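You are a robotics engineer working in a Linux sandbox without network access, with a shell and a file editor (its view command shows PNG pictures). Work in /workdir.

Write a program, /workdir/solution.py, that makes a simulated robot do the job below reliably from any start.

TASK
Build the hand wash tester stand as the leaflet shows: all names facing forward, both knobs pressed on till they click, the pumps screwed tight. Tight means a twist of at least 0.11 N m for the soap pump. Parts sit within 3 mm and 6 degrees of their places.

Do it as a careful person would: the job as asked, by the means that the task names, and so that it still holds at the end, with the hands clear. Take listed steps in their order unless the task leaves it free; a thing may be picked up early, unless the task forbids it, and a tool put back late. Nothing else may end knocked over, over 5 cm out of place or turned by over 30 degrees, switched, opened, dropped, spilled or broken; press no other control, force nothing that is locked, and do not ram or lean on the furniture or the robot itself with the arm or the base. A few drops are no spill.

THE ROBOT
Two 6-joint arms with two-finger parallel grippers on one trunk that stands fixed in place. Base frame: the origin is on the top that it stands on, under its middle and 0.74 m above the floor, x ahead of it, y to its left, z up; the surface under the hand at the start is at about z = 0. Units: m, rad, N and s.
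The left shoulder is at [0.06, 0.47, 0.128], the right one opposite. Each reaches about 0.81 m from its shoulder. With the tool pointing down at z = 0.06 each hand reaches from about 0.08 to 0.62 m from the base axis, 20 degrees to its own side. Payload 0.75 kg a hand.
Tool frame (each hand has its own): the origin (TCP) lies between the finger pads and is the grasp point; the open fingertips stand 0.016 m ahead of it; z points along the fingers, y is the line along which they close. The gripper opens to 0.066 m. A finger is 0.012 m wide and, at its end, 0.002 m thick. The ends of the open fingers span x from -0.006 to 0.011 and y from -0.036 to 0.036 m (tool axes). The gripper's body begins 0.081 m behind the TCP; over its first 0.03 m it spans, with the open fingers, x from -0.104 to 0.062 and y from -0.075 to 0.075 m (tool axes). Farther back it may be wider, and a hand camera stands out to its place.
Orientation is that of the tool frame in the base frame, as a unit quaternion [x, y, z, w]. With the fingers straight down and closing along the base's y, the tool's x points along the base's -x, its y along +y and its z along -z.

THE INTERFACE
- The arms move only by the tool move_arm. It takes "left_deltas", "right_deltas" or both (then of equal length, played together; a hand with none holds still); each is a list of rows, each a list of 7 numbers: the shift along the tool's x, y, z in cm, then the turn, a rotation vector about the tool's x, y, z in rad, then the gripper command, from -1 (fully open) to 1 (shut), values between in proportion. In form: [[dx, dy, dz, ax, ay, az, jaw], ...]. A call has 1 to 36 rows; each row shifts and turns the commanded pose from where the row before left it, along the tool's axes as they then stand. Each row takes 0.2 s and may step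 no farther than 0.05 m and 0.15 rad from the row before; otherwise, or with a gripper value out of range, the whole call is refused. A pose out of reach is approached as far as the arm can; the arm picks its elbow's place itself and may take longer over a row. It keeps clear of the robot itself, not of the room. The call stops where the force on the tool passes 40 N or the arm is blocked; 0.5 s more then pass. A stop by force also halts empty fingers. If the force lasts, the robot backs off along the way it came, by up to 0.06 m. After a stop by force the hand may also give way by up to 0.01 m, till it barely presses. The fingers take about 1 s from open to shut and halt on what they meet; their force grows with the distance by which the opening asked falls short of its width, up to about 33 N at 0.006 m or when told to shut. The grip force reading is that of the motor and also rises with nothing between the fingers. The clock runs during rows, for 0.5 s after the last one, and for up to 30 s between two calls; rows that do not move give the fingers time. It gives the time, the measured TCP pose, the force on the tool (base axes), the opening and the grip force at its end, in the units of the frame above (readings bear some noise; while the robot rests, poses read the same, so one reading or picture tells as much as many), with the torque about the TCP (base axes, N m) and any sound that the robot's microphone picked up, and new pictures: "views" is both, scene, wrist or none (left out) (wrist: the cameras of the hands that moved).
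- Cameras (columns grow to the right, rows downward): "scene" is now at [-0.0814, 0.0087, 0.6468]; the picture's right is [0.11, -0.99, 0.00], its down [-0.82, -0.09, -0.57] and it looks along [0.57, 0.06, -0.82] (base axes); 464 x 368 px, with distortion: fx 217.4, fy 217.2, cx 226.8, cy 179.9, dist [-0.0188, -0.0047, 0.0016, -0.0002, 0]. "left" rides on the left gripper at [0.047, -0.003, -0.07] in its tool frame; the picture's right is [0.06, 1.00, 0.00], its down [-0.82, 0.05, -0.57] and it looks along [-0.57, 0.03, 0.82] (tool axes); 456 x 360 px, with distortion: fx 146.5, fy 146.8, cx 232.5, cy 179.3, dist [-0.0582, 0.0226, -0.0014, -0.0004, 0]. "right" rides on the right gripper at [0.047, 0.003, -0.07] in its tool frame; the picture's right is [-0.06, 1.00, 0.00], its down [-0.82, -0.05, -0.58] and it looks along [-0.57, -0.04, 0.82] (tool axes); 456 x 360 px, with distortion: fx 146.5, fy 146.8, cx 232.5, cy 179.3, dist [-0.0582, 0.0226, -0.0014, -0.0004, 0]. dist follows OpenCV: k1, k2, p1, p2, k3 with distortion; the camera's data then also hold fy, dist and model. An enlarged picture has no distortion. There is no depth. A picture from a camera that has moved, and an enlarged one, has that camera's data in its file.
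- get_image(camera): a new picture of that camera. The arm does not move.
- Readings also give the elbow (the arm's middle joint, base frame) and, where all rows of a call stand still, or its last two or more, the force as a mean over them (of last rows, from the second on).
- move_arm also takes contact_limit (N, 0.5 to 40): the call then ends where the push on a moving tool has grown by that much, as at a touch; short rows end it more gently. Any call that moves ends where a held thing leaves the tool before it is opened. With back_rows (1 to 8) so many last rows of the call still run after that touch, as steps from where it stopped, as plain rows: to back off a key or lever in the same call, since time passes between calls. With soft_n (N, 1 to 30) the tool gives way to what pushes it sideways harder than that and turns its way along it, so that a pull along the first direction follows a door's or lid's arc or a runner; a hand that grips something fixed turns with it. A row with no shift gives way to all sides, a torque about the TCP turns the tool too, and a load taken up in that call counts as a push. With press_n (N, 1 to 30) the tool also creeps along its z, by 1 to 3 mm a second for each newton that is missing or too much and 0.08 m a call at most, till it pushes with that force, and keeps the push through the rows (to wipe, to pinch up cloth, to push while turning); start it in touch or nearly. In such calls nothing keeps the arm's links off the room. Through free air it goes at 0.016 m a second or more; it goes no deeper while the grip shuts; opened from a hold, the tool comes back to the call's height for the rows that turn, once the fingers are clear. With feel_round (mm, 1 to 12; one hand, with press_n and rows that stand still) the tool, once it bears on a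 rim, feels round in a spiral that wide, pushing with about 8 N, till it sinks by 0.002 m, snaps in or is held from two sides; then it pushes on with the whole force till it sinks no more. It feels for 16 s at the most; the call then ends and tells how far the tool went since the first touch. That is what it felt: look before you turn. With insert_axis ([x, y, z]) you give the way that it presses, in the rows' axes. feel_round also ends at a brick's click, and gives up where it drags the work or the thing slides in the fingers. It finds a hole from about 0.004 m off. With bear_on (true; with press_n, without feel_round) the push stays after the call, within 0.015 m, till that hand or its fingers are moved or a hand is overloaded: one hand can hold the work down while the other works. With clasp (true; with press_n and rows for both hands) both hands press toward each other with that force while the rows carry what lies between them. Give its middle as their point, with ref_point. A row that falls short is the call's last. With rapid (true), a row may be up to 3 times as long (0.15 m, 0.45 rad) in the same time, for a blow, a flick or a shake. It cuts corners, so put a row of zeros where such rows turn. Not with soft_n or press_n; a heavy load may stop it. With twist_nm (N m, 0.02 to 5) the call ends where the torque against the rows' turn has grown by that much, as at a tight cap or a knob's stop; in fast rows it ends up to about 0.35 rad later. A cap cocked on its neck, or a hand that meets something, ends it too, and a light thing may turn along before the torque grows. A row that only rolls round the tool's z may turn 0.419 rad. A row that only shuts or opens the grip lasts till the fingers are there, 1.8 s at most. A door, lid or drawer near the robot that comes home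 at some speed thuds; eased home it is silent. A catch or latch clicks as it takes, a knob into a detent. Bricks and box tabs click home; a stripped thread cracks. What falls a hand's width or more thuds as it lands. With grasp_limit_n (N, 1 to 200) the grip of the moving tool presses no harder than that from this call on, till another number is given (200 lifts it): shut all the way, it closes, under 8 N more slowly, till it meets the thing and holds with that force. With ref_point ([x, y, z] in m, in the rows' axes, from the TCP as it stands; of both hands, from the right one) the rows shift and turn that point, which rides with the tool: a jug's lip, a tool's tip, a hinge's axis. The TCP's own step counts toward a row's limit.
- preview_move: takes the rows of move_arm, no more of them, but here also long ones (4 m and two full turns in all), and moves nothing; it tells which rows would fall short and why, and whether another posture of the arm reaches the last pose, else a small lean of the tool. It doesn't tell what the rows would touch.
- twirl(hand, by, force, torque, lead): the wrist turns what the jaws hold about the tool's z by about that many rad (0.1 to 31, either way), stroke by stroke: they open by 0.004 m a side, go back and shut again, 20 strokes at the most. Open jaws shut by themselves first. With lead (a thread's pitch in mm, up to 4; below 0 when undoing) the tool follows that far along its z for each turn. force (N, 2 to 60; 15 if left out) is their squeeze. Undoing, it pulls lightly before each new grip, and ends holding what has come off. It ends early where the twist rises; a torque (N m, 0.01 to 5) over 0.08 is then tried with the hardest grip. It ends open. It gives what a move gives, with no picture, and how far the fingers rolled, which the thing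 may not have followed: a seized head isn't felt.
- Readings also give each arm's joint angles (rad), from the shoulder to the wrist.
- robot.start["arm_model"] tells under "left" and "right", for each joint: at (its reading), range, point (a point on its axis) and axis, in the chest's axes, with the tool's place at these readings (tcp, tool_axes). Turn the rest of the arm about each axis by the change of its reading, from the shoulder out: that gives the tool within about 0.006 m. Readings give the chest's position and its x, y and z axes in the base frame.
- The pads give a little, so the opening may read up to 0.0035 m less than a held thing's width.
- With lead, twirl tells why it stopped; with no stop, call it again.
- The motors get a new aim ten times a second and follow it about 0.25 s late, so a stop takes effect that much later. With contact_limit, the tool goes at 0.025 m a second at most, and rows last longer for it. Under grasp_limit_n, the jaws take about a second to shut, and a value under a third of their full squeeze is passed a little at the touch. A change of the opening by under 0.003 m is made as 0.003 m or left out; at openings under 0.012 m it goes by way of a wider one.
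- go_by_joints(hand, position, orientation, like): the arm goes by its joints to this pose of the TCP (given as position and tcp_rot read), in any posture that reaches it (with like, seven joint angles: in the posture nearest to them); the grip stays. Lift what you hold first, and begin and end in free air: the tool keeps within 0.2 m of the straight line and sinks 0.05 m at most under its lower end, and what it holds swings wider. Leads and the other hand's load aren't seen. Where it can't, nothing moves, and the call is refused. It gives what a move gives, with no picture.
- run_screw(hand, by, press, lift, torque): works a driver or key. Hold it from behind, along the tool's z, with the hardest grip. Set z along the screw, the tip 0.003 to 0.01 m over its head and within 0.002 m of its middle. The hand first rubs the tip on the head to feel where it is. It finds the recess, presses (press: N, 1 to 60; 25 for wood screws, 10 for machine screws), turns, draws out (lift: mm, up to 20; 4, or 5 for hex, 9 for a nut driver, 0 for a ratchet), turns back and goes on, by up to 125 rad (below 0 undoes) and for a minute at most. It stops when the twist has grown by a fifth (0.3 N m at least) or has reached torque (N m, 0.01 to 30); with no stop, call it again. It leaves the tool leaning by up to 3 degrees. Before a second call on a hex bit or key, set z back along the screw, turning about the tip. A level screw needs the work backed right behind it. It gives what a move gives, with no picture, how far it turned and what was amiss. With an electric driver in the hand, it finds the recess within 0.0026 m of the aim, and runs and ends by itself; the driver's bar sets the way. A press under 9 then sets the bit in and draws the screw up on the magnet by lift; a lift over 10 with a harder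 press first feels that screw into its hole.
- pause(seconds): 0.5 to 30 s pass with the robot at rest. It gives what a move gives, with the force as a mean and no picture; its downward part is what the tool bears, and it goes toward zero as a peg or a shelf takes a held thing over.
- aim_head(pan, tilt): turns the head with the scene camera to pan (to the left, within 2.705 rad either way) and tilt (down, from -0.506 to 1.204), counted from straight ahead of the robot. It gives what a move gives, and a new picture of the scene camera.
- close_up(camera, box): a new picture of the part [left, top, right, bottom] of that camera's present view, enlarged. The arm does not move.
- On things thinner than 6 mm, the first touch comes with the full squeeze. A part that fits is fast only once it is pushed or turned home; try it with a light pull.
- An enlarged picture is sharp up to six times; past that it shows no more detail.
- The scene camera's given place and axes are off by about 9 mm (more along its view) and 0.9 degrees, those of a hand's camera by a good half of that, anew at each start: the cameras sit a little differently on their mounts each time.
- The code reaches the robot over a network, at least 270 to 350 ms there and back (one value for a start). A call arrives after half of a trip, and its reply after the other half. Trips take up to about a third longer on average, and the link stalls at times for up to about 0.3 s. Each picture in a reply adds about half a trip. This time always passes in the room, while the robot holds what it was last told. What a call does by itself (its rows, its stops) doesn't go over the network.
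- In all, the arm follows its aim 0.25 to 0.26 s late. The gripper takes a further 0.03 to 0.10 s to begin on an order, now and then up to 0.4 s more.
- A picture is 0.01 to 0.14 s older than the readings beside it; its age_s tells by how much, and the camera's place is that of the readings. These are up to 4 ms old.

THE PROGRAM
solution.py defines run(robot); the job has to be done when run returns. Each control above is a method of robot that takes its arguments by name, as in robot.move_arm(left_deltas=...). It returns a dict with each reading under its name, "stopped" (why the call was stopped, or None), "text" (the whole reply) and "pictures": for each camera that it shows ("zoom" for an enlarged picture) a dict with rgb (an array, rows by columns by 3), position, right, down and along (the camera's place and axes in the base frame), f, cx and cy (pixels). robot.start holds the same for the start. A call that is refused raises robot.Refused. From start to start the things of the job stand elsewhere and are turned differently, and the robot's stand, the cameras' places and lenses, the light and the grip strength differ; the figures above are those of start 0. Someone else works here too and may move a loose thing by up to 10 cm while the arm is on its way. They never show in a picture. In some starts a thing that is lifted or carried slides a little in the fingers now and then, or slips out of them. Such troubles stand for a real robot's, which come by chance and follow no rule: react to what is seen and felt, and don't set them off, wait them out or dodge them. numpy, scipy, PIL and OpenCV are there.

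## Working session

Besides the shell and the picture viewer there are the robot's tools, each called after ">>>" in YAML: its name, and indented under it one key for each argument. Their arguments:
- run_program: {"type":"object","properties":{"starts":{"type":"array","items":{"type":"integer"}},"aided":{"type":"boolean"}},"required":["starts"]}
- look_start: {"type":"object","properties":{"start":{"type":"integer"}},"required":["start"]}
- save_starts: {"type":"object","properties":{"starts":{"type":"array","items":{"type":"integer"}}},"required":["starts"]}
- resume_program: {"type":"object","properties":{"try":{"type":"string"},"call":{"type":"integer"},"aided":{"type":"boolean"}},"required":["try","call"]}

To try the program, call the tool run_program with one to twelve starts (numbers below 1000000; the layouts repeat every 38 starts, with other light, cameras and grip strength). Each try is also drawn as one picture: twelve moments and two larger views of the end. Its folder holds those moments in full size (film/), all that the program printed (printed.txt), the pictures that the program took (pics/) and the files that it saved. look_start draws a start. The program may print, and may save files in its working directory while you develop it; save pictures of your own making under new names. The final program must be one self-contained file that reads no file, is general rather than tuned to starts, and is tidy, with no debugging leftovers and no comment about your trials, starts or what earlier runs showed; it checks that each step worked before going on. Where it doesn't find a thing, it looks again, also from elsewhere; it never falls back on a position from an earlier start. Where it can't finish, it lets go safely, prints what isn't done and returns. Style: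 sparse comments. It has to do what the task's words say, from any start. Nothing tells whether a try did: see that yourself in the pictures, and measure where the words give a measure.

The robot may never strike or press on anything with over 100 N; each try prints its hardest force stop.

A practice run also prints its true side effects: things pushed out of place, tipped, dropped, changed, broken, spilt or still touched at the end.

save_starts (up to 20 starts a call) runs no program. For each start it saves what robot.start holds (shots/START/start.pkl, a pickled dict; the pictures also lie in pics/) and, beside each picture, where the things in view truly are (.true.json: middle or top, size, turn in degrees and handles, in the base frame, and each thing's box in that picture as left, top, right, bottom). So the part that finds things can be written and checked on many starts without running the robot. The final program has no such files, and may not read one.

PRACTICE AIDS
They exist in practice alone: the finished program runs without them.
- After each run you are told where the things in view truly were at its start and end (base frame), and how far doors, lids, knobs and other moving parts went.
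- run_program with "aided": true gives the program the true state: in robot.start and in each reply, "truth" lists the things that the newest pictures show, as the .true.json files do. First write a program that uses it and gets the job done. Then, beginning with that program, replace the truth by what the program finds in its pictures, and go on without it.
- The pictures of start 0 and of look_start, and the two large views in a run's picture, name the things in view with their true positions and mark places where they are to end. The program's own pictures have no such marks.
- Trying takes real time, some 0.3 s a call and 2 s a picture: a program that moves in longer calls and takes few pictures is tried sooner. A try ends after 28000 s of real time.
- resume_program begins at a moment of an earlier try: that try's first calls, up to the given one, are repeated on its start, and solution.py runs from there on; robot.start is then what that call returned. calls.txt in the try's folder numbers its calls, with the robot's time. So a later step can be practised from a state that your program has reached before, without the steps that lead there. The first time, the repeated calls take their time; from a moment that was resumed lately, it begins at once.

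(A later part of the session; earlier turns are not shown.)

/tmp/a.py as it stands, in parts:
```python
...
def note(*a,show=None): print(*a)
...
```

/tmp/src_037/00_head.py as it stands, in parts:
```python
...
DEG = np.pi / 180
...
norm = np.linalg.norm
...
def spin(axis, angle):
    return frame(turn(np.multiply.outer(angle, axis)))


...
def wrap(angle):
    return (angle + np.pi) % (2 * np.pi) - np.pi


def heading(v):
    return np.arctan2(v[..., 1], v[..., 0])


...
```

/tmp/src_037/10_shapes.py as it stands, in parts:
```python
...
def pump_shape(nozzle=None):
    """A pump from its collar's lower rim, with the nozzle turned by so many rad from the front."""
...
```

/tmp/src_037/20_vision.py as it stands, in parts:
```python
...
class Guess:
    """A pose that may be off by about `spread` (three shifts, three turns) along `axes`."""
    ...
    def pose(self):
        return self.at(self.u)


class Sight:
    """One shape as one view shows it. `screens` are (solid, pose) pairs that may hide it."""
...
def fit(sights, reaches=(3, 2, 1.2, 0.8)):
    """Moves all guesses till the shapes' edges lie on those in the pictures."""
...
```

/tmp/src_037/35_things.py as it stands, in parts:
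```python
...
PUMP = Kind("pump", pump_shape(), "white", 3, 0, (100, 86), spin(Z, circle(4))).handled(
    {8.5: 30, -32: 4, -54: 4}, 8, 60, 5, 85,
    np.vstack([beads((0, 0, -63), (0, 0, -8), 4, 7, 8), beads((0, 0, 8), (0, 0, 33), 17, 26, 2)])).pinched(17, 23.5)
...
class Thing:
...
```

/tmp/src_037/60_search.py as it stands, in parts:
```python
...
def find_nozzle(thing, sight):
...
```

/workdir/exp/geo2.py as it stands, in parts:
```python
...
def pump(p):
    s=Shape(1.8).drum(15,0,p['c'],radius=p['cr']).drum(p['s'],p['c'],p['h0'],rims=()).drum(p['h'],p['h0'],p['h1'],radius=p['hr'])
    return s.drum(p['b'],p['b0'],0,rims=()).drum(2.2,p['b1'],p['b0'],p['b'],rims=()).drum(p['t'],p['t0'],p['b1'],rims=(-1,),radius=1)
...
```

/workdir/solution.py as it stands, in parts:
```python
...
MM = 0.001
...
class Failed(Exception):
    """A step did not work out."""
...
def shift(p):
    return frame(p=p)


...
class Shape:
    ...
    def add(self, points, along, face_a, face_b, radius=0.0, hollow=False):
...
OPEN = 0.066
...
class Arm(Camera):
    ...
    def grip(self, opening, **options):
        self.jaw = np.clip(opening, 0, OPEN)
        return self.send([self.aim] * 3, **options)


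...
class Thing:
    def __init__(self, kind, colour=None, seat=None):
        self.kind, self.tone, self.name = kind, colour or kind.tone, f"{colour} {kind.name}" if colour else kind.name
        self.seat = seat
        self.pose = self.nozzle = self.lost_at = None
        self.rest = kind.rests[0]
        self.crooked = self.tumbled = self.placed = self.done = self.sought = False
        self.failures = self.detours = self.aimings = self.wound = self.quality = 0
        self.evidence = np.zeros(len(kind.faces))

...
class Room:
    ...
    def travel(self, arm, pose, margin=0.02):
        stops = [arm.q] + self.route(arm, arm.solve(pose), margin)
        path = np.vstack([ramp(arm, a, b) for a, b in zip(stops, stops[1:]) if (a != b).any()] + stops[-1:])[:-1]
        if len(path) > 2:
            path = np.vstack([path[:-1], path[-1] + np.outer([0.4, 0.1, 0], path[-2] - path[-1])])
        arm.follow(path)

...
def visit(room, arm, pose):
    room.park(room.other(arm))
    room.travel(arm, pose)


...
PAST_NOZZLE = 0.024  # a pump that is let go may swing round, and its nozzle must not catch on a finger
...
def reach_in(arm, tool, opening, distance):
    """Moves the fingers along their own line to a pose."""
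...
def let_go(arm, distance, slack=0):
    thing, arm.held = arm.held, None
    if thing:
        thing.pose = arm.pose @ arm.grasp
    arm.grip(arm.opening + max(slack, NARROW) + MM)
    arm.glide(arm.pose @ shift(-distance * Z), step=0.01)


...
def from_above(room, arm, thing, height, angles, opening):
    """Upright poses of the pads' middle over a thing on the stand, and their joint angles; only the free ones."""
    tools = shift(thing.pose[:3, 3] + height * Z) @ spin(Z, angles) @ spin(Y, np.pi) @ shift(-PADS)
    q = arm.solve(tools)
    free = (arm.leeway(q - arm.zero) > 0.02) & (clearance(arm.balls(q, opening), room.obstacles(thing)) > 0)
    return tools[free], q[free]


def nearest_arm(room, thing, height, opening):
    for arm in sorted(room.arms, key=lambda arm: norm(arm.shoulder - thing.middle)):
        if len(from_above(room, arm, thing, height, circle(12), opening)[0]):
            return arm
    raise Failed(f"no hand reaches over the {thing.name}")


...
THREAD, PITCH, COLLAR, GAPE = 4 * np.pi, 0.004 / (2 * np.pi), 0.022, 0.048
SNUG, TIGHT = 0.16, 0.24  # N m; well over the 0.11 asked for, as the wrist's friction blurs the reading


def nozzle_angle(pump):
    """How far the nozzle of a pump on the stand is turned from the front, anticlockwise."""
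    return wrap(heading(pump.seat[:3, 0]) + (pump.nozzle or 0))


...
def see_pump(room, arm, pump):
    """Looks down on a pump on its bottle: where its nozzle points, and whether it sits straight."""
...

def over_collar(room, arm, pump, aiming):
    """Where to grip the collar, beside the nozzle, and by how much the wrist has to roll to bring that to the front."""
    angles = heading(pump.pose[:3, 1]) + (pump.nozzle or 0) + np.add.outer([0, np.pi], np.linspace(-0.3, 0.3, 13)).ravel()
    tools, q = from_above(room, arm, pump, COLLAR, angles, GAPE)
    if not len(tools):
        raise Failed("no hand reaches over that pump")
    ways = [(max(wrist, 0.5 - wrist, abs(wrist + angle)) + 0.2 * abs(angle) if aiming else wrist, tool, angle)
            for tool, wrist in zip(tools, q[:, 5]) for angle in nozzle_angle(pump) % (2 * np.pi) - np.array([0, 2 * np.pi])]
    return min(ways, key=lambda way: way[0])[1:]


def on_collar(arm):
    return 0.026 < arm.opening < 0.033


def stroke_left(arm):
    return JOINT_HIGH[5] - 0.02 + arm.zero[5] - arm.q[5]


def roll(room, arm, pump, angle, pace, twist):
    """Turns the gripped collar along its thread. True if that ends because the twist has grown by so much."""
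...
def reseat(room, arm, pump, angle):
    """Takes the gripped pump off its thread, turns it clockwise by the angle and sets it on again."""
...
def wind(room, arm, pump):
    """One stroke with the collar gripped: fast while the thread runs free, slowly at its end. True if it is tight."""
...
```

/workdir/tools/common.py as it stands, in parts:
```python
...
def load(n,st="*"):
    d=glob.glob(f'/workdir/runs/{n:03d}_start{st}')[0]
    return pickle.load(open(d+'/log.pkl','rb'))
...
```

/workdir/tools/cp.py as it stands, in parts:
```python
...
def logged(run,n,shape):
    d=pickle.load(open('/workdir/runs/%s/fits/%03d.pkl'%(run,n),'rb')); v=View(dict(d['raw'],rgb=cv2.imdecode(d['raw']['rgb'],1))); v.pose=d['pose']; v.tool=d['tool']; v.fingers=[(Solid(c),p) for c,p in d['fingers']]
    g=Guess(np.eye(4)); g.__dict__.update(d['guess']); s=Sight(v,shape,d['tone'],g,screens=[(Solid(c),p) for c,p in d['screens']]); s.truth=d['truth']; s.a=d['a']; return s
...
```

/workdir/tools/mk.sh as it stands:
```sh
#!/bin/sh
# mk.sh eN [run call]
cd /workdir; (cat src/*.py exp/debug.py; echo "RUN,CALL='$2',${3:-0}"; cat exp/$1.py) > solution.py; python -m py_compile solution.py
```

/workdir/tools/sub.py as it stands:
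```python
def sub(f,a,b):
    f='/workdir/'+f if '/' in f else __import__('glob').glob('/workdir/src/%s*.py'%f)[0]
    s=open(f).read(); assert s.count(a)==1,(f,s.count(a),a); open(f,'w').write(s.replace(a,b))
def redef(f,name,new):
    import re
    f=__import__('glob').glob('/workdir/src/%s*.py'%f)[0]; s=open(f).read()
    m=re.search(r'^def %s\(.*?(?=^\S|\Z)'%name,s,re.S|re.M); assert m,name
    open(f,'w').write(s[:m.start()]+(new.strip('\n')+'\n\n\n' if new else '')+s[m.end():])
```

```bash
cd /workdir && cp solution.py bak/final_038.py
python - <<'E'
import cv2,numpy as np,glob
im=cv2.imread('/workdir/runs/038_start28/film.png'); print(im.shape)
import os
ims=[]
for s in range(28,38):
    fs=sorted(glob.glob(f'/workdir/runs/038_start{s}/pics/*.png'),key=lambda f:int(os.path.basename(f).split('_')[0]))
    a=cv2.imread(fs[-5]); a=(255*(a/255.)**.7).astype(np.uint8)
    ims.append(cv2.putText(cv2.resize(a,(456,360)),str(s),(3,18),0,.7,(0,255,255),2))
ims+=[ims[0]*0]*2
cv2.imwrite('/workdir/view/b.png',np.vstack([np.hstack(ims[i:i+4]) for i in range(0,12,4)]))
E
sed -n 225,320p src/60_search.py
```

```text
(1000, 1280, 3)
def spot_all(room, things, camera, views):
    """What is found but fits poorly, or may have fallen, has to stand a second look, from elsewhere."""
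    for thing, rivals in [(thing, spot(room, thing, camera, views)) for thing in things]:
        fallen = rivals and (thing.dropped or thing.oddness > 0.1)
        if fallen or rivals and thing.quality < 0.7:
            def worth(eyes):
                clear = np.mean([~hidden(p, eyes, room.screens(thing)) for p in lumps(thing.kind, thing.pose)[::3]], 0)
                return clear + np.minimum(between(eyes - thing.middle, views[0].pose[:3, 3] - thing.middle), 0.6)

            with suppress(Failed):
                look_closely(room, thing, worth, thing.failures, rivals if fallen else ())


def survey(room, things):
    """Looks for things all over the table with the scene camera."""
    room.park()
    xs, ys = ((0.02, 0.3), (0.28, 0.68)), ((-0.48, -0.14), (-0.17, 0.17), (0.14, 0.52))
    views = [room.head.shoot(np.array(list(itertools.product(x, y, (0, 0.05)))), 0) for x in xs for y in ys]
    spot_all(room, things, room.head, views)


def best_viewpoint(room, target, distances, worth, seed=0):
    """The arm and the free pose from which its camera sees the target, by the worth of the camera's place."""
    poses, options = viewpoints(target, distances, 1500, seed=seed), []
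    for arm in room.arms:
        q, eyes = arm.solve(poses), (poses @ arm.mount)[:, :3, 3]
        merit = np.where((arm.leeway(q) > 0.05) & (poses[:, 2, 3] > 0.1), worth(eyes), -9)
        merit -= 0.04 * np.abs(q - arm.q).max(1) + 0.2 * np.maximum(np.abs(q[:, 3]) - 1.2, 0)
        best = np.argsort(-merit)[:120]
        best = best[(merit[best] > -5) & (room.transit_gap(arm, q[best]) > 0.03)]
        options += [(merit[k], arm, poses[k]) for k in best[:1]]
    if not options:
        raise Failed("no hand can get a view of that place")
    return max(options, key=lambda option: option[0])[1:]


def visit(room, arm, pose):
    room.park(room.other(arm))
    room.travel(arm, pose)


def look_closely(room, thing, worth, seed, rivals=()):
    arm, pose = best_viewpoint(room, thing.middle, (0.17, 0.4),
                               lambda eyes: worth(eyes) - norm(eyes - thing.middle, axis=1), seed)
    visit(room, arm, pose)
    view = arm.shoot(thing.corners, 20 if rivals else 8)
    if rivals:
        decide(room, thing, rivals, view)
    if not measure(room, thing, view, 4):
        raise Lost(thing)


def explore(room, things, looks):
    """Searches with the hands' cameras, first where a thing was lost and where the scene camera can't see."""
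    points, rng = table_grid(0.02) + 0.01 * Z, np.random.default_rng(looks)
    need = 0.03 + hidden(points, room.head.eye()[:3, 3], room.screens())
    need *= clearance(np.append(points, 0 * points[:, :1], 1)[:, None], room.obstacles(), floor=False) > 0.008
    need += sum(2 * np.exp(-(norm(points - thing.lost_at, axis=1) / 0.09) ** 2)
                for thing in things if thing.pose is None and thing.lost_at is not None)
    need *= np.min([norm(points - arm.shoulder, axis=1) for arm in room.arms], 0) < 0.68
    close = norm(points[:, None] - points, axis=2) < 0.09
    for look in range(looks):
        missing = [thing for thing in things if thing.pose is None]
        if not missing:
            return
        zone = close[np.argmax(close @ need)]
        target, toward = np.average(points[zone], 0, need[zone] + 1e-9), unit(Z + rng.normal(0, 0.2, 3))
        try:
            arm, pose = best_viewpoint(room, target, (0.25, 0.33), lambda eyes: unit(eyes - target) @ toward, look)
            visit(room, arm, pose)
            view = arm.shoot(points[zone], 25)
            spot_all(room, missing, arm, [view])
            need[view.inside(view.project(points), 20) & ~hidden(points, view.pose[:3, 3], room.screens())] *= 0.1
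        except Failed as failure:
            print(failure)
        need[zone] *= 0.4


def read_faces(room, thing):
    """Looks at the faces that may bear the name."""
    for look in range(3):
        if thing.front_known:
            break
        faces = (thing.pose @ thing.kind.faces)[thing.evidence > thing.evidence.max() - 1]
        half, y, low, _ = np.array(thing.kind.name_zone) * MM

        def worth(eyes):
            clear = [~np.any([hidden(carry(face, [1.3 * x, y, low]), eyes, room.screens(thing)) for x in (-half, half)], 0)
                     * np.clip(-4 * unit(eyes - carry(face, [0, y, low])) @ face[:3, 1] - 1.2, 0, 1) for face in faces]
            return np.minimum(np.sum(clear, 0), len(faces) - 1)

        look_closely(room, thing, worth, look)


def find_front(room, thing):
    read_faces(room, thing)
```

View /workdir/view/b.png

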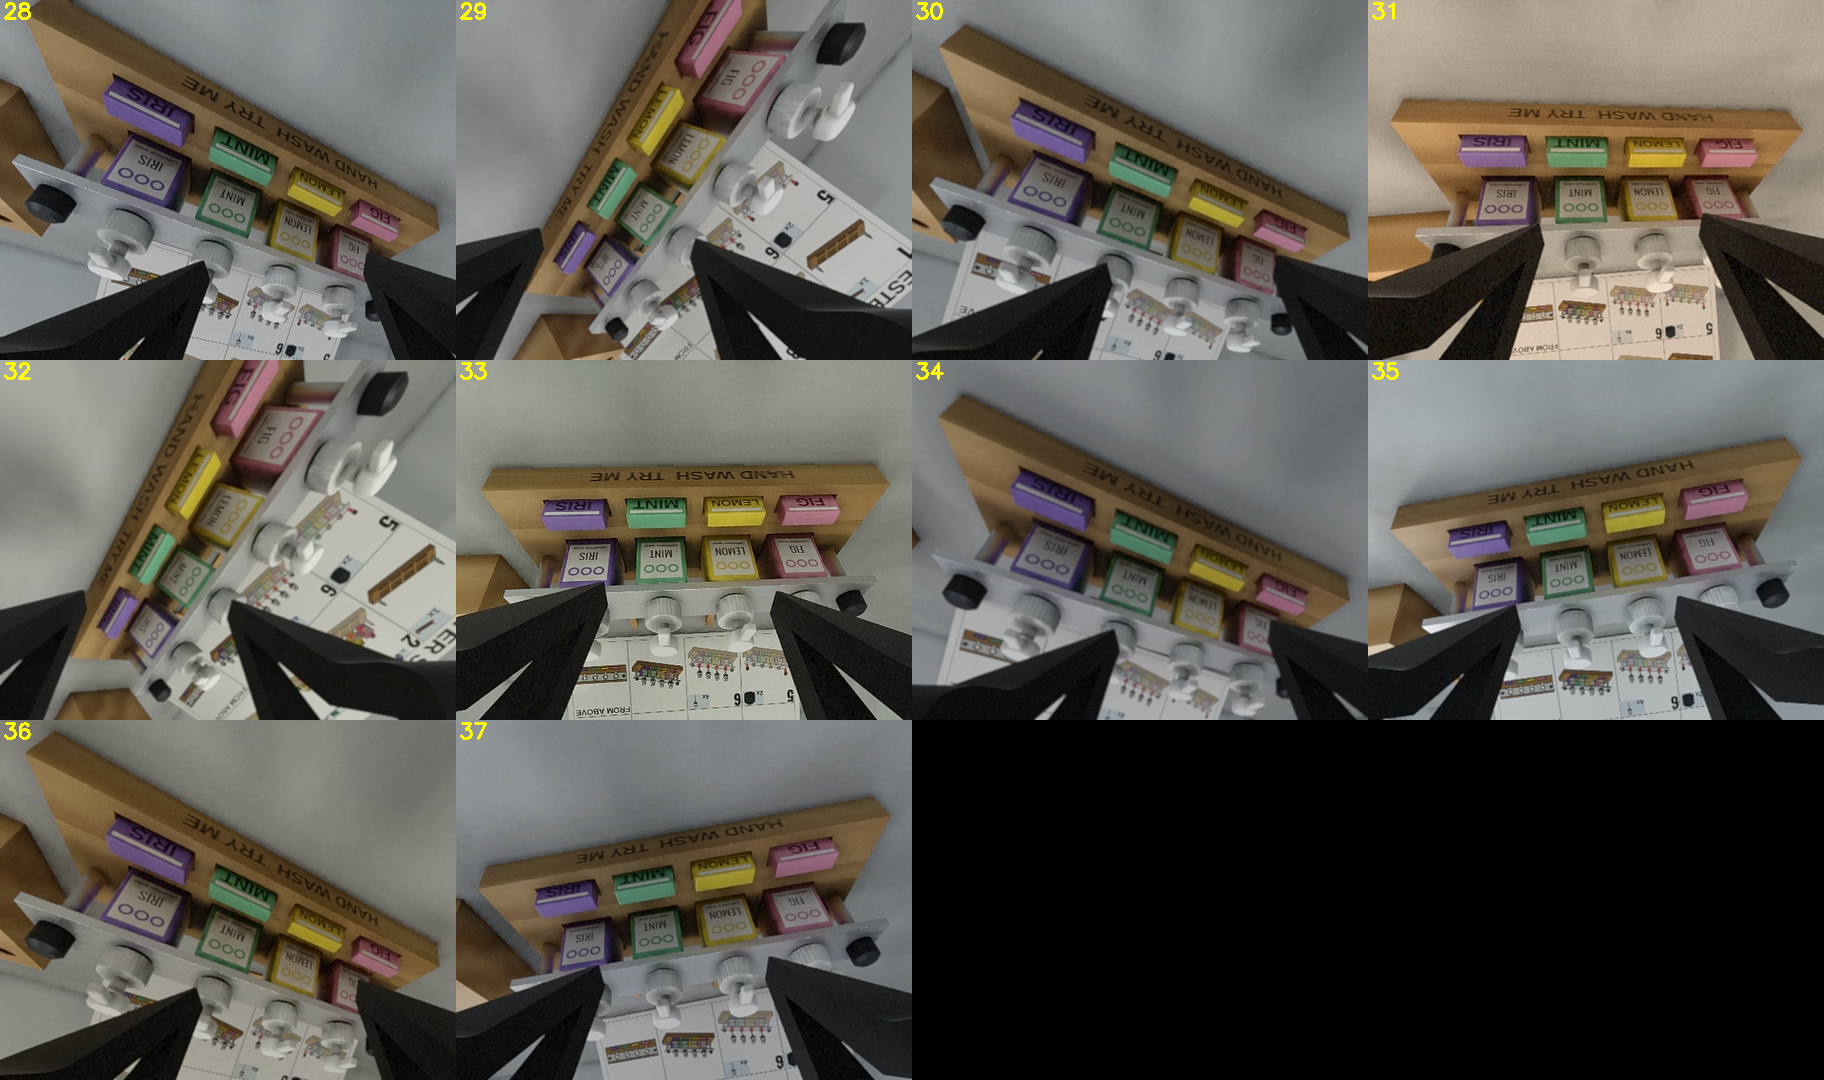

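```bash
cd /workdir && cat > /tmp/h.py <<'E'
import pickle,glob,os,numpy as np
np.set_printoptions(precision=1,suppress=True,linewidth=200)
rows=[]
for run in sorted(glob.glob('/workdir/runs/03[14]_*')):
    cp=max(glob.glob(run+'/cp_*'),key=lambda f:int(f.split('cp_')[1][:-4]))
    th,_,_,_=pickle.load(open(cp,'rb'))
    fs=sorted(glob.glob(run+'/fits/*.pkl'))
    for f in fs[::-1]:
        tr=pickle.load(open(f,'rb'))['truth']
        if tr and sum('pump' in t['name'] for t in tr)==4 and any('base' in t['name'] for t in tr): break
    by=[t for t in tr if 'base' in t['name']][0]['yaw']
    for t in th:
        if t['name']=='pump':
            x=min([x for x in tr if 'pump' in x['name']],key=lambda x:np.linalg.norm(np.array(x['centre'][:2])-t['pose'][:2,3]))
            a=np.degrees(np.arctan2(t['seat'][1,0],t['seat'][0,0])+(t['nozzle'] or 0))
            rows.append((a,(x['yaw']-by+180)%360-180,np.degrees(t['wound'])-720))
R=np.array(rows); print(len(R),'err mean/std/max',(R[:,0]-R[:,1]).mean(),(R[:,0]-R[:,1]).std(),np.abs(R[:,0]-R[:,1]).max())
print(np.sort(R[:,1])); print(R[np.abs(R[:,1])>4].T)
E
python /tmp/h.py; grep -h -B3 "needs another grasp" runs/03[14]_*/debug.txt | grep "measure\|take" | cut -c1-130
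```

```text
96 err mean/std/max 2.2334654897062793 10.817125565818232 75.38248726578574
[-22. -17. -16. -16. -13.  -5.  -5.  -5.  -4.  -4.  -4.  -4.  -4.  -4.  -4.  -4.  -4.  -3.  -3.  -3.  -3.  -3.  -3.  -3.  -3.  -3.  -3.  -3.  -3.  -3.  -3.  -3.  -2.  -2.  -2.  -2.  -2.  -2.  -2.
  -2.  -2.  -2.  -2.  -2.  -1.  -1.  -1.  -1.  -1.  -1.  -1.  -1.  -1.  -1.  -1.  -1.  -1.  -1.  -1.  -1.  -1.  -1.  -1.  -1.   0.   0.   0.   0.   0.   0.   0.   0.   0.   0.   0.   0.   0.   0.
   0.   0.   0.   0.   1.   1.   1.   1.   1.   2.   2.   2.   2.   2.   3.   3.   3.   4.]
[[ -5.5 -15.9 -18.1 -11.6  -4.9 -13.4 -17.2  -5.3]
 [ -5.  -16.  -22.  -16.   -5.  -13.  -17.   -5. ]
 [  3.   15.4  15.2  11.8   2.1  14.7  16.4   2.1]]
[612 1569s] take pump right [ 0.58 -0.3   0.02] [ 0.43 -0.34 -0.84]
[614 1574s]#219 measure pump 0.814 1.0 [ 0.59  0.29  0.86 -4.44 -1.26 -0.44]
[489 1237s] take pump right [ 0.41 -0.19  0.02] [-0.42  0.35 -0.84]
[491 1285s]#188 measure pump 0.681 0.42 [ 2.15 -2.44 -2.56  1.68  5.94  2.56]
[410 1125s] take pump right [ 0.21 -0.35  0.02] [-0.5  -0.2  -0.84]
[412 1132s]#166 measure pump 0.908 1.0 [ 0.2   0.84  1.81 -0.96  2.84 -1.2 ]
[521 1426s] take pump right [ 0.53 -0.27  0.02] [ 0.11 -0.34 -0.94]
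[523 1432s]#196 measure pump 0.923 1.0 [-1.33  0.18 -0.75  3.96 -9.7   1.79]
[600 1634s] take pump left [0.16 0.   0.02] [-0.2  -0.5  -0.84]
[602 1641s]#214 measure pump 0.775 1.0 [ 0.28  0.72  1.43  1.55  9.03 -1.01]
[578 1360s] take pump right [ 0.2  -0.36  0.02] [-0.24  0.22 -0.95]
[580 1367s]#208 measure pump 0.784 1.0 [  3.27  -1.8   -1.25  -2.81 -14.99  -0.33]
[613 1621s] take pump right [ 0.38 -0.33  0.02] [-0.51  0.45 -0.74]
[615 1633s]#212 measure pump 0.84 1.0 [-1.65 -1.49  0.93  3.1  -2.07 -0.29]
[623 1580s] take pump right [ 0.38 -0.34  0.02] [-0.51  0.46 -0.73]
[625 1585s]#214 measure pump 0.849 1.0 [-2.65  0.08  0.62  7.   -4.1  -1.29]
```

```bash
cd /workdir && sed -i 's/^            rows.append(\(.*\))$/            rows.append(\1)\n            if abs(rows[-1][0]-rows[-1][1])>2.5: print(run[14:],f[-8:],fs[-1][-8:],np.round(rows[-1],1),t["seat"][0,3])/' /tmp/h.py && python /tmp/h.py | head -20; grep -n "def find_nozzle" -A22 src/60_search.py
```

```text
031_start127 /259.pkl /259.pkl [-2.6  1.  -0.4] 0.03
031_start131 /230.pkl /230.pkl [ 1.3 -3.  -0.5] 0.09
031_start132 /238.pkl /238.pkl [ 5.   0.  -4.9] -0.09
031_start132 /238.pkl /238.pkl [ 3.  -2.  -4.5] 0.03
031_start132 /238.pkl /238.pkl [ 4.5  1.  -4.2] -0.03
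031_start133 /248.pkl /248.pkl [ 2.7 -2.  -1.6] -0.03
031_start133 /248.pkl /248.pkl [ 75.4   0.  -75.9] 0.03
031_start133 /248.pkl /248.pkl [ 1.3 -3.  -4.6] -0.09
031_start87 /240.pkl /240.pkl [-18.1 -22.   15.2] -0.03
031_start92 /234.pkl /234.pkl [ 7.8  3.  -5.5] -0.09
031_start92 /234.pkl /234.pkl [ 0.6 -4.  -2.6] -0.03
031_start92 /234.pkl /234.pkl [-11.6 -16.   11.8] 0.03
034_start140 /271.pkl /271.pkl [-0.4 -4.  -2.2] -0.09
034_start140 /271.pkl /271.pkl [ 2.8 -1.  -3.4] -0.03
034_start24 /246.pkl /246.pkl [-4.   1.   3.4] 0.03
034_start24 /246.pkl /246.pkl [ 74.   -1.  -74.5] -0.09
034_start24 /246.pkl /246.pkl [-4.5 -1.   4.9] 0.09
034_start59 /230.pkl /230.pkl [ 6.   2.  -4.9] 0.03
034_start61 /236.pkl /236.pkl [ 5.5  0.  -1.9] -0.03
034_start62 /240.pkl /240.pkl [-5.6 -3.   5.3] 0.09
145:def find_nozzle(thing, sight):
146-    scores = {}
147-    for angle in circle(36):
148-        trial = Sight(sight.view, pump_shape(angle), "white", sight.thing, sight.camera, sight.screens)
149-        if carry(sight.thing.pose, trial.shape.solids[-1].corners)[:, 2].min() > -0.004 and trial.choose():
150-            trial.match(1.2)
151-            close = np.clip(1.5 - np.abs(trial.misses(trial.uv)) / np.maximum(1.2 * trial.scale, 1.5), 0, 1)
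152-            scores[angle] = np.sum(np.where(trial.outline, trial.weight * close - 0.45, 2.3 * trial.weight * close - 0.3))
153-            scores[angle] += 2 * (angle == thing.nozzle)
154-    thing.nozzle = max(scores, key=scores.get, default=None)
155-
156-
157-def measure(room, thing, view, slack):
158-    """Updates a thing from a view, if it is about where it was."""
159-    sight = sight_of(room, thing, view, slack)
160-    note("measure", thing.name, sight.quality, sight.cover, offset(thing.pose, sight.thing.pose, thing.middle) / U6, show=[sight])
161-    if sight.quality < {"white": 0.5, "black": 0.7}.get(thing.tone, 0.55):
162-        return False
163-    thing.pose, thing.quality = sight.thing.pose, sight.quality
164-    if thing.kind.name_zone:
165-        read_name(thing, sight)
166-    if thing.kind is PUMP:
167-        find_nozzle(thing, sight)
```

```bash
cd /workdir && for r in 031_start133 034_start24 031_start132; do echo $r; grep "#[0-9]* pump " runs/$r/debug.txt | awk '{gsub(/[][]/," "); printf "%s %s %s %s; ", $3,$5,$6,$NF}'; echo; done; cat tools/fits.py
```

```text
031_start133
#168 0.879 0.924 2.19; #170 0.884 0.925 1.17; #172 0.866 0.925 0.63; #174 0.851 0.894 0.44; #176 0.812 0.729 10.14; #186 0.925 0.925 -8.1; #188 0.899 0.955 -0.47; #190 0.882 0.938 0.82; #192 0.809 0.909 0.32; #194 0.824 0.769 78.83; #206 0.754 0.788 1.47; #208 0.791 0.892 -3.33; #210 0.853 0.906 0.52; #212 0.881 0.877 0.03; #214 0.765 0.709 8.67; #232 0.812 0.851 3.46; #234 0.769 0.794 -0.74; #236 0.77 0.785 -0.4; #238 0.734 0.776 -1.7; #240 0.857 0.889 0.25; #242 0.857 0.925 4.86; 
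034_start24
#164 0.905 0.802 0.62; #166 0.922 0.852 -0.55; #168 0.894 0.819 2.7; #170 0.857 0.889 0.03; #172 0.778 0.773 -0.11; #182 0.862 0.924 -4.47; #184 0.815 0.846 -1.43; #186 0.862 0.769 1.54; #188 0.846 0.909 0.84; #190 0.879 0.88 4.1; #202 0.846 0.833 -1.82; #204 0.836 0.866 -0.51; #206 0.877 0.894 0.38; #208 0.91 0.892 0.76; #210 0.91 0.735 79.73; #228 0.889 0.852 1.65; #230 0.906 0.951 26.97; #232 0.923 0.964 -7.69; #234 0.873 0.887 0.39; #236 0.949 0.949 0.66; #238 0.905 0.926 0.34; #240 0.8 0.75 -0.81; 
031_start132
#160 0.8 0.853 7.07; #162 0.838 0.879 0.11; #164 0.892 0.91 0.04; #166 0.838 0.879 0.52; #168 0.848 0.704 9.76; #178 0.815 0.897 -10.56; #180 0.848 0.91 -1.56; #182 0.812 0.896 0.06; #184 0.877 0.925 0.59; #186 0.864 0.759 9.31; #196 0.758 0.794 -1.59; #198 0.907 0.955 2.1; #200 0.897 0.943 13.19; #202 0.954 1.0 0.37; #204 0.836 0.881 0.33; #206 0.87 0.875 0.31; #208 0.833 0.741 9.57; #224 0.908 0.819 2.73; #226 0.971 0.976 -1.85; #228 0.846 0.854 -0.03; #230 0.897 0.905 0.93; #232 0.797 0.881 7.87; 
# fits.py run cols  start:n,n  start:n ...
import sys,cv2,numpy as np
sys.path.insert(0,'/workdir/tools')
from common import grid,save
ims=[]
for a in sys.argv[3:]:
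    s,ns=a.split(':')
    for n in ns.split(','): ims.append(cv2.imread('/workdir/runs/%03d_start%s/fits/%03d.jpg'%(int(sys.argv[1]),s,int(n)))[...,::-1])
save(grid(ims,int(sys.argv[2])))
```

```bash
cd /workdir && python - <<'E'
import cv2,numpy as np
ims=[cv2.resize(cv2.imread(f'runs/{r}/fits/{n:03d}.jpg'),(570,450)) for r,n in (('031_start133',194),('034_start24',210),('031_start132',168),('031_start132',186),('031_start132',202),('034_start24',172))]
cv2.imwrite('view/b.png',np.vstack([np.hstack(ims[:3]),np.hstack(ims[3:])]))
E
grep -n "def pump_shape" -B1 -A22 src/10_shapes.py
```

```text
174-@lru_cache(None)
175:def pump_shape(nozzle=None):
176-    """A pump from its collar's lower rim, with the nozzle turned by so many rad from the front."""
177-    shape = Shape(1.8).drum(15, 0, 17, radius=0.8).ring(0 * Z, 12, -1, -1)
178-    shape.drum(4.5, 17, 29, rims=()).drum(11, 29, 41.3, radius=2.4)
179-    shape.drum(5.5, -13, 0, rims=()).drum(2.2, -22, -13, 5.5, rims=())
180-    shape.join(Shape(4).drum(2, -62.5, -22, rims=()).drum(0.9, -66, -62.5, 2, rims=(-1,), sides=False), np.eye(4))
181-    if nozzle is not None:
182-        shape.join(Shape(1.5).box((-4, -26, 33.5), (4, -9, 40.5), 1.5), spin(Z, nozzle))
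183-    return shape
184-
185-
186-def holder_shape():
187-    return Shape(4).box((-55.5, -55.5, 0), (55.5, 55.5, HOLDER_TOP))
188-
189-
190-def leaflet_shape():
191-    shape = Shape(8).join(Shape(8).box((0, -212.5, 0), (2, 212.5, 303)), spin(Y, 30.3 * DEG))
192-    shape.solids.append(Solid([(x, y, z) for y in (-0.2, 0.2) for x, z in ((0.01, 0), (0.15, 0.24), (0.23, 0))]))
193-    return shape
194-
195-
196-def finger_shape(side):
197-    """A finger, from its tip's inner face. Only the edges that the hand's camera sees are sampled."""
```

View /workdir/view/b.png

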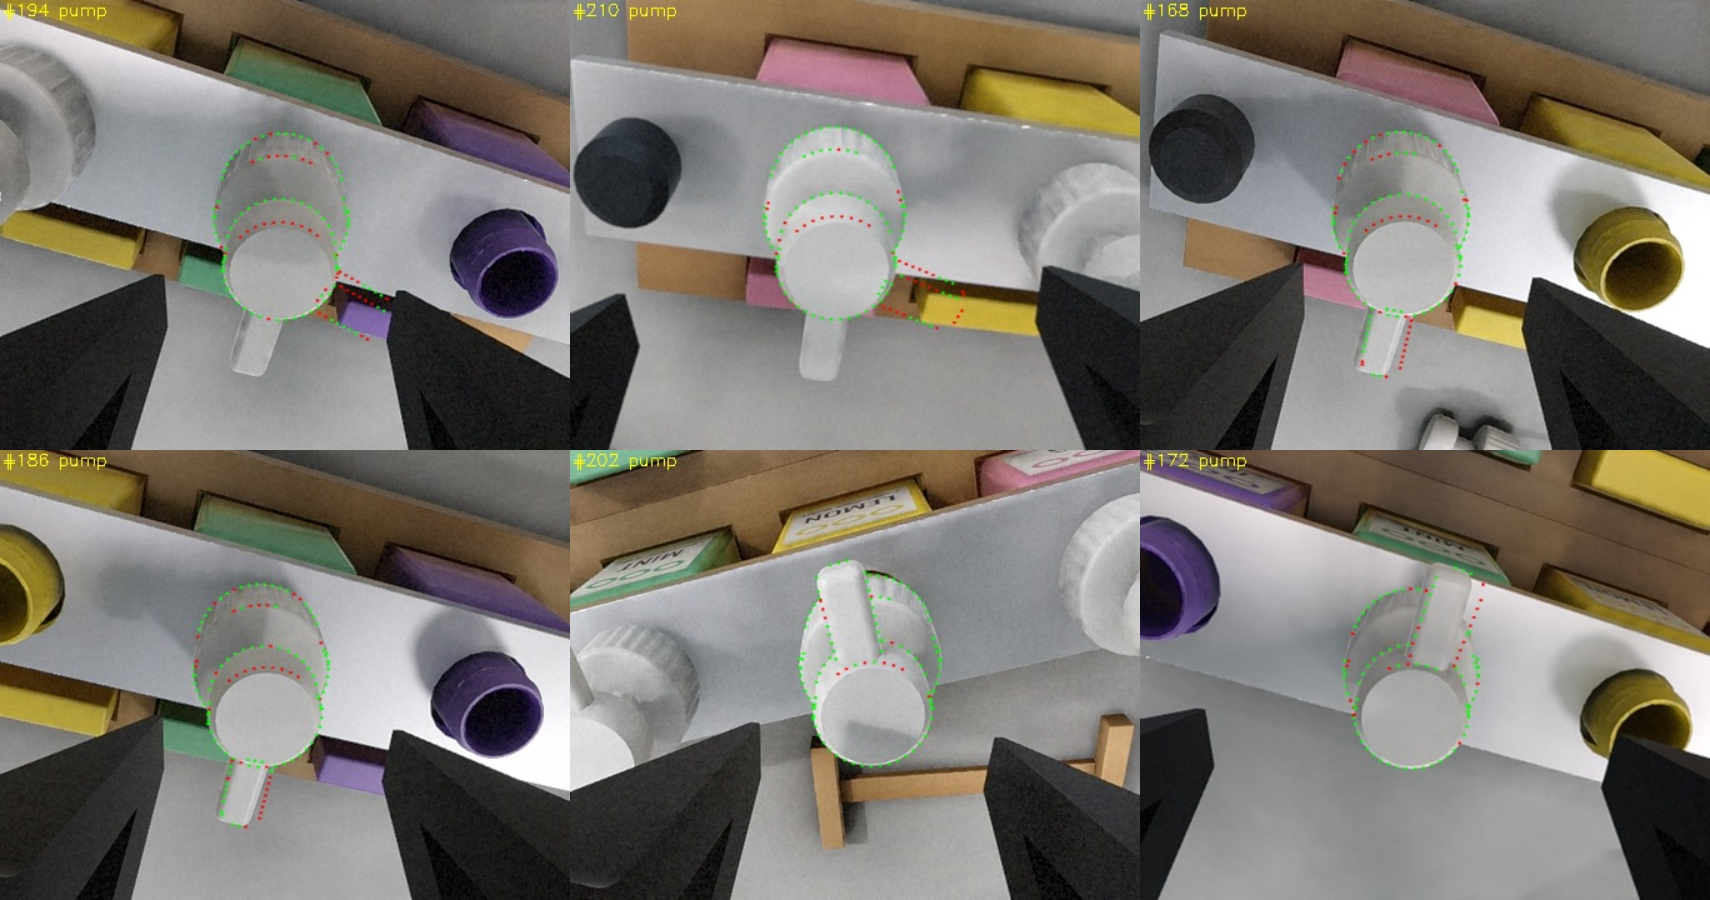

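```bash
cd /workdir && cat > /tmp/h.py <<'E'
exec(open('/workdir/tools/cp.py').read())
import re
np.set_printoptions(precision=1,suppress=True,linewidth=200)
_c=circle
res={36:[],72:[],120:[]}; T={k:0 for k in res}
for run in sys.argv[1:]:
    for n in map(int,re.findall(r'#(\d+) pump ',open('/workdir/runs/%s/debug.txt'%run).read())):
        s=logged(run,n,PUMP.shape); P=s.thing.pose
        x=min([x for x in s.truth if 'pump' in x['name']],key=lambda x:norm(np.array(x['centre'][:2])-P[:2,3]))
        start=P@spin(Z,-s.a[3][5]*DEG)
        for N in res:
            circle=lambda n:_c(N if n==36 else n)
            t=Thing(PUMP); t.nozzle=0; t0=time.time()
            body=Sight(s.view,PUMP.shape,'white',Guess(start,(1.5,1.5,3,1,1,0)),screens=s.screens); fit([body])
            find_nozzle(t,body)
            w=Sight(s.view,pump_shape(0),'white',Guess(body.thing.pose@spin(Z,t.nozzle or 0),(1,1,1,1,1,8)),screens=s.screens); fit([w],(2,1.2,.8))
            res[N].append(wrap(heading(w.thing.pose[:3,0])-x['yaw']*DEG)/DEG); T[N]+=time.time()-t0
for N,e in res.items(): e=np.array(e); print(N,len(e),'median',np.median(e).round(2),'worst',np.sort(np.abs(e))[-12:],'%.2fs'%(T[N]/len(e)))
E
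(python /tmp/h.py 031_start133 034_start24 031_start132 031_start92 > /tmp/p1.txt 2>&1 & python /tmp/h.py 034_start140 034_start59 034_start61 031_start87 > /tmp/p2.txt 2>&1; wait); cat /tmp/p1.txt /tmp/p2.txt
```

```text
36 85 median -0.07 worst [ 3.7  3.8  3.8  4.   4.1  4.2  4.2  4.4  5.   5.4  5.6 74.4] 0.28s
72 85 median -0.1 worst [0.9 0.9 1.  1.1 1.2 1.6 1.6 2.  2.7 3.  3.6 4. ] 0.52s
120 85 median -0.12 worst [0.9 1.  1.1 1.2 1.6 1.8 1.9 2.7 3.1 3.6 3.6 4. ] 0.84s
36 82 median 0.09 worst [1.2 1.2 1.3 1.4 1.7 2.2 3.3 3.4 3.8 3.8 4.1 4.6] 0.28s
72 82 median 0.01 worst [0.7 0.7 0.8 0.8 0.9 0.9 1.1 1.2 1.2 1.4 1.7 3.4] 0.51s
120 82 median -0.03 worst [0.7 0.7 0.7 0.8 0.8 0.9 0.9 1.1 1.2 1.2 1.3 1.7] 0.84s
```

```bash
cd /workdir && python - <<'E'
exec(open('/workdir/tools/sub.py').read())
sub('60','for angle in circle(36):\n        trial = Sight','for angle in circle(72):\n        trial = Sight')
sub('60','best = np.argsort(-merit)[:120]','best = np.argsort(-merit)[:400]')
sub('35','self.failures = self.detours = self.aimings = self.wound = self.quality = 0','self.failures = self.detours = self.aimings = self.tightenings = self.wound = self.quality = 0')
sub('85','''as the wrist's friction blurs the reading
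''','''as the wrist's friction blurs the reading
OVERRUN, FORWARD = 2 * DEG, 5 * DEG  # a tight pump has gone a little past two turns; its nozzle may be this far off
ABOVE = shift(0.05 * Z)
''')
redef('85','over_collar','''def over_collar(room, arm, pump, aiming, way=1):
    """Where to grip the collar, beside the nozzle, and by how much the wrist has to roll to bring that to the front."""
    angles = heading(pump.pose[:3, 1]) + (pump.nozzle or 0) + np.add.outer([0, np.pi], np.linspace(-0.3, 0.3, 13)).ravel()
    tools, q = from_above(room, arm, pump, COLLAR, angles, GAPE)
    if not len(tools):
        raise Failed("no hand reaches over that pump")
    rolls = (nozzle_angle(pump) - OVERRUN) % (2 * np.pi) - np.array([0, 2 * np.pi])
    grips = [(max(wrist, 0.5 - wrist, abs(wrist + angle)) + 0.2 * abs(angle) if aiming else way * wrist, tool, angle)
             for tool, wrist in zip(tools, q[:, 5]) for angle in rolls]
    return min(grips, key=lambda grip: grip[0])[1:]
''')
sub('85','''def stroke_left(arm):''','''def take_collar(room, arm, tool, force):
    room.travel(arm, ABOVE @ tool, 0.008)
    reach_in(arm, tool, GAPE, 0.045)
    arm.grip(0, grasp_limit_n=force)
    note("collar", arm.opening * 1000, (arm.pose - tool)[:3, 3] / MM)
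    if not on_collar(arm):
        raise Failed("the fingers missed the pump's collar")


def leave_collar(room, arm, pump):
    let_go(arm, 0.05, PAST_NOZZLE)
    arm.grip(OPEN)
    see_pump(room, arm, pump)


def stroke_left(arm):''')
redef('85','screw','''def unscrew(room, arm, pump):
    """Turns a tight pump back to the start of its thread, from where it can be set on anew."""
    pump.wound, pump.aimings, pump.crooked = THREAD, 0, True
    for _ in range(6):
        tight = pump.wound > THREAD - 0.3
        take_collar(room, arm, over_collar(room, arm, pump, False, -1)[0], 200 if tight else 20)
        if tight:
            roll(room, arm, pump, -0.4, 0.037, 3 * TIGHT)
        roll(room, arm, pump, 0.05 - pump.wound, 0.12, TIGHT)
        leave_collar(room, arm, pump)
        if pump.wound < 0.2:
            pump.wound = 0
            return


def screw(room, pump):
    """Screws a pump tight, with a new grip for each stroke. It starts facing forward, so it mostly ends that way too."""
    arm = nearest_arm(room, pump, COLLAR, GAPE)
    arm.jaw = OPEN
    visit(room, arm, ABOVE @ over_collar(room, arm, pump, not pump.wound)[0])
    see_pump(room, arm, pump)
    for stroke in range(13):
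        askew = pump.aimings < 4 and abs(nozzle_angle(pump) - OVERRUN) > (3 + pump.aimings ** 2) * DEG
        aiming = not pump.wound and (askew or pump.crooked and stroke < 3)
        note("stroke", nozzle_angle(pump) / DEG, pump.wound, aiming)
        tool, angle = over_collar(room, arm, pump, aiming)
        take_collar(room, arm, tool, 200 if aiming else 20)
        if aiming:
            pump.aimings += 1
            reseat(room, arm, pump, angle)
        tight = not aiming and wind(room, arm, pump)
        leave_collar(room, arm, pump)
        if tight:
            pump.tightenings += 1
            pump.done = abs(nozzle_angle(pump)) < FORWARD or pump.tightenings > 2
            note("tight", nozzle_angle(pump) / DEG, pump.tightenings)
            if not pump.done:
                unscrew(room, arm, pump)
            return
    raise Failed("the pump doesn't get tight")
''')
E
cat exp/full.py; cat > tools/mk_redo.sh <<'E'
#!/bin/sh
cd /workdir; tools/mk.sh full; sed -i 's/pump.done = abs(nozzle_angle(pump)) < FORWARD or/pump.done = pump.tightenings > 1 and abs(nozzle_angle(pump)) < FORWARD or/' solution.py; grep -n "pump.done =" solution.py
E
chmod +x tools/mk_redo.sh; tools/mk_redo.sh; cp -r src /tmp/src_039
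```

```text
2263:            pump.done = pump.tightenings > 1 and abs(nozzle_angle(pump)) < FORWARD or pump.tightenings > 2
```

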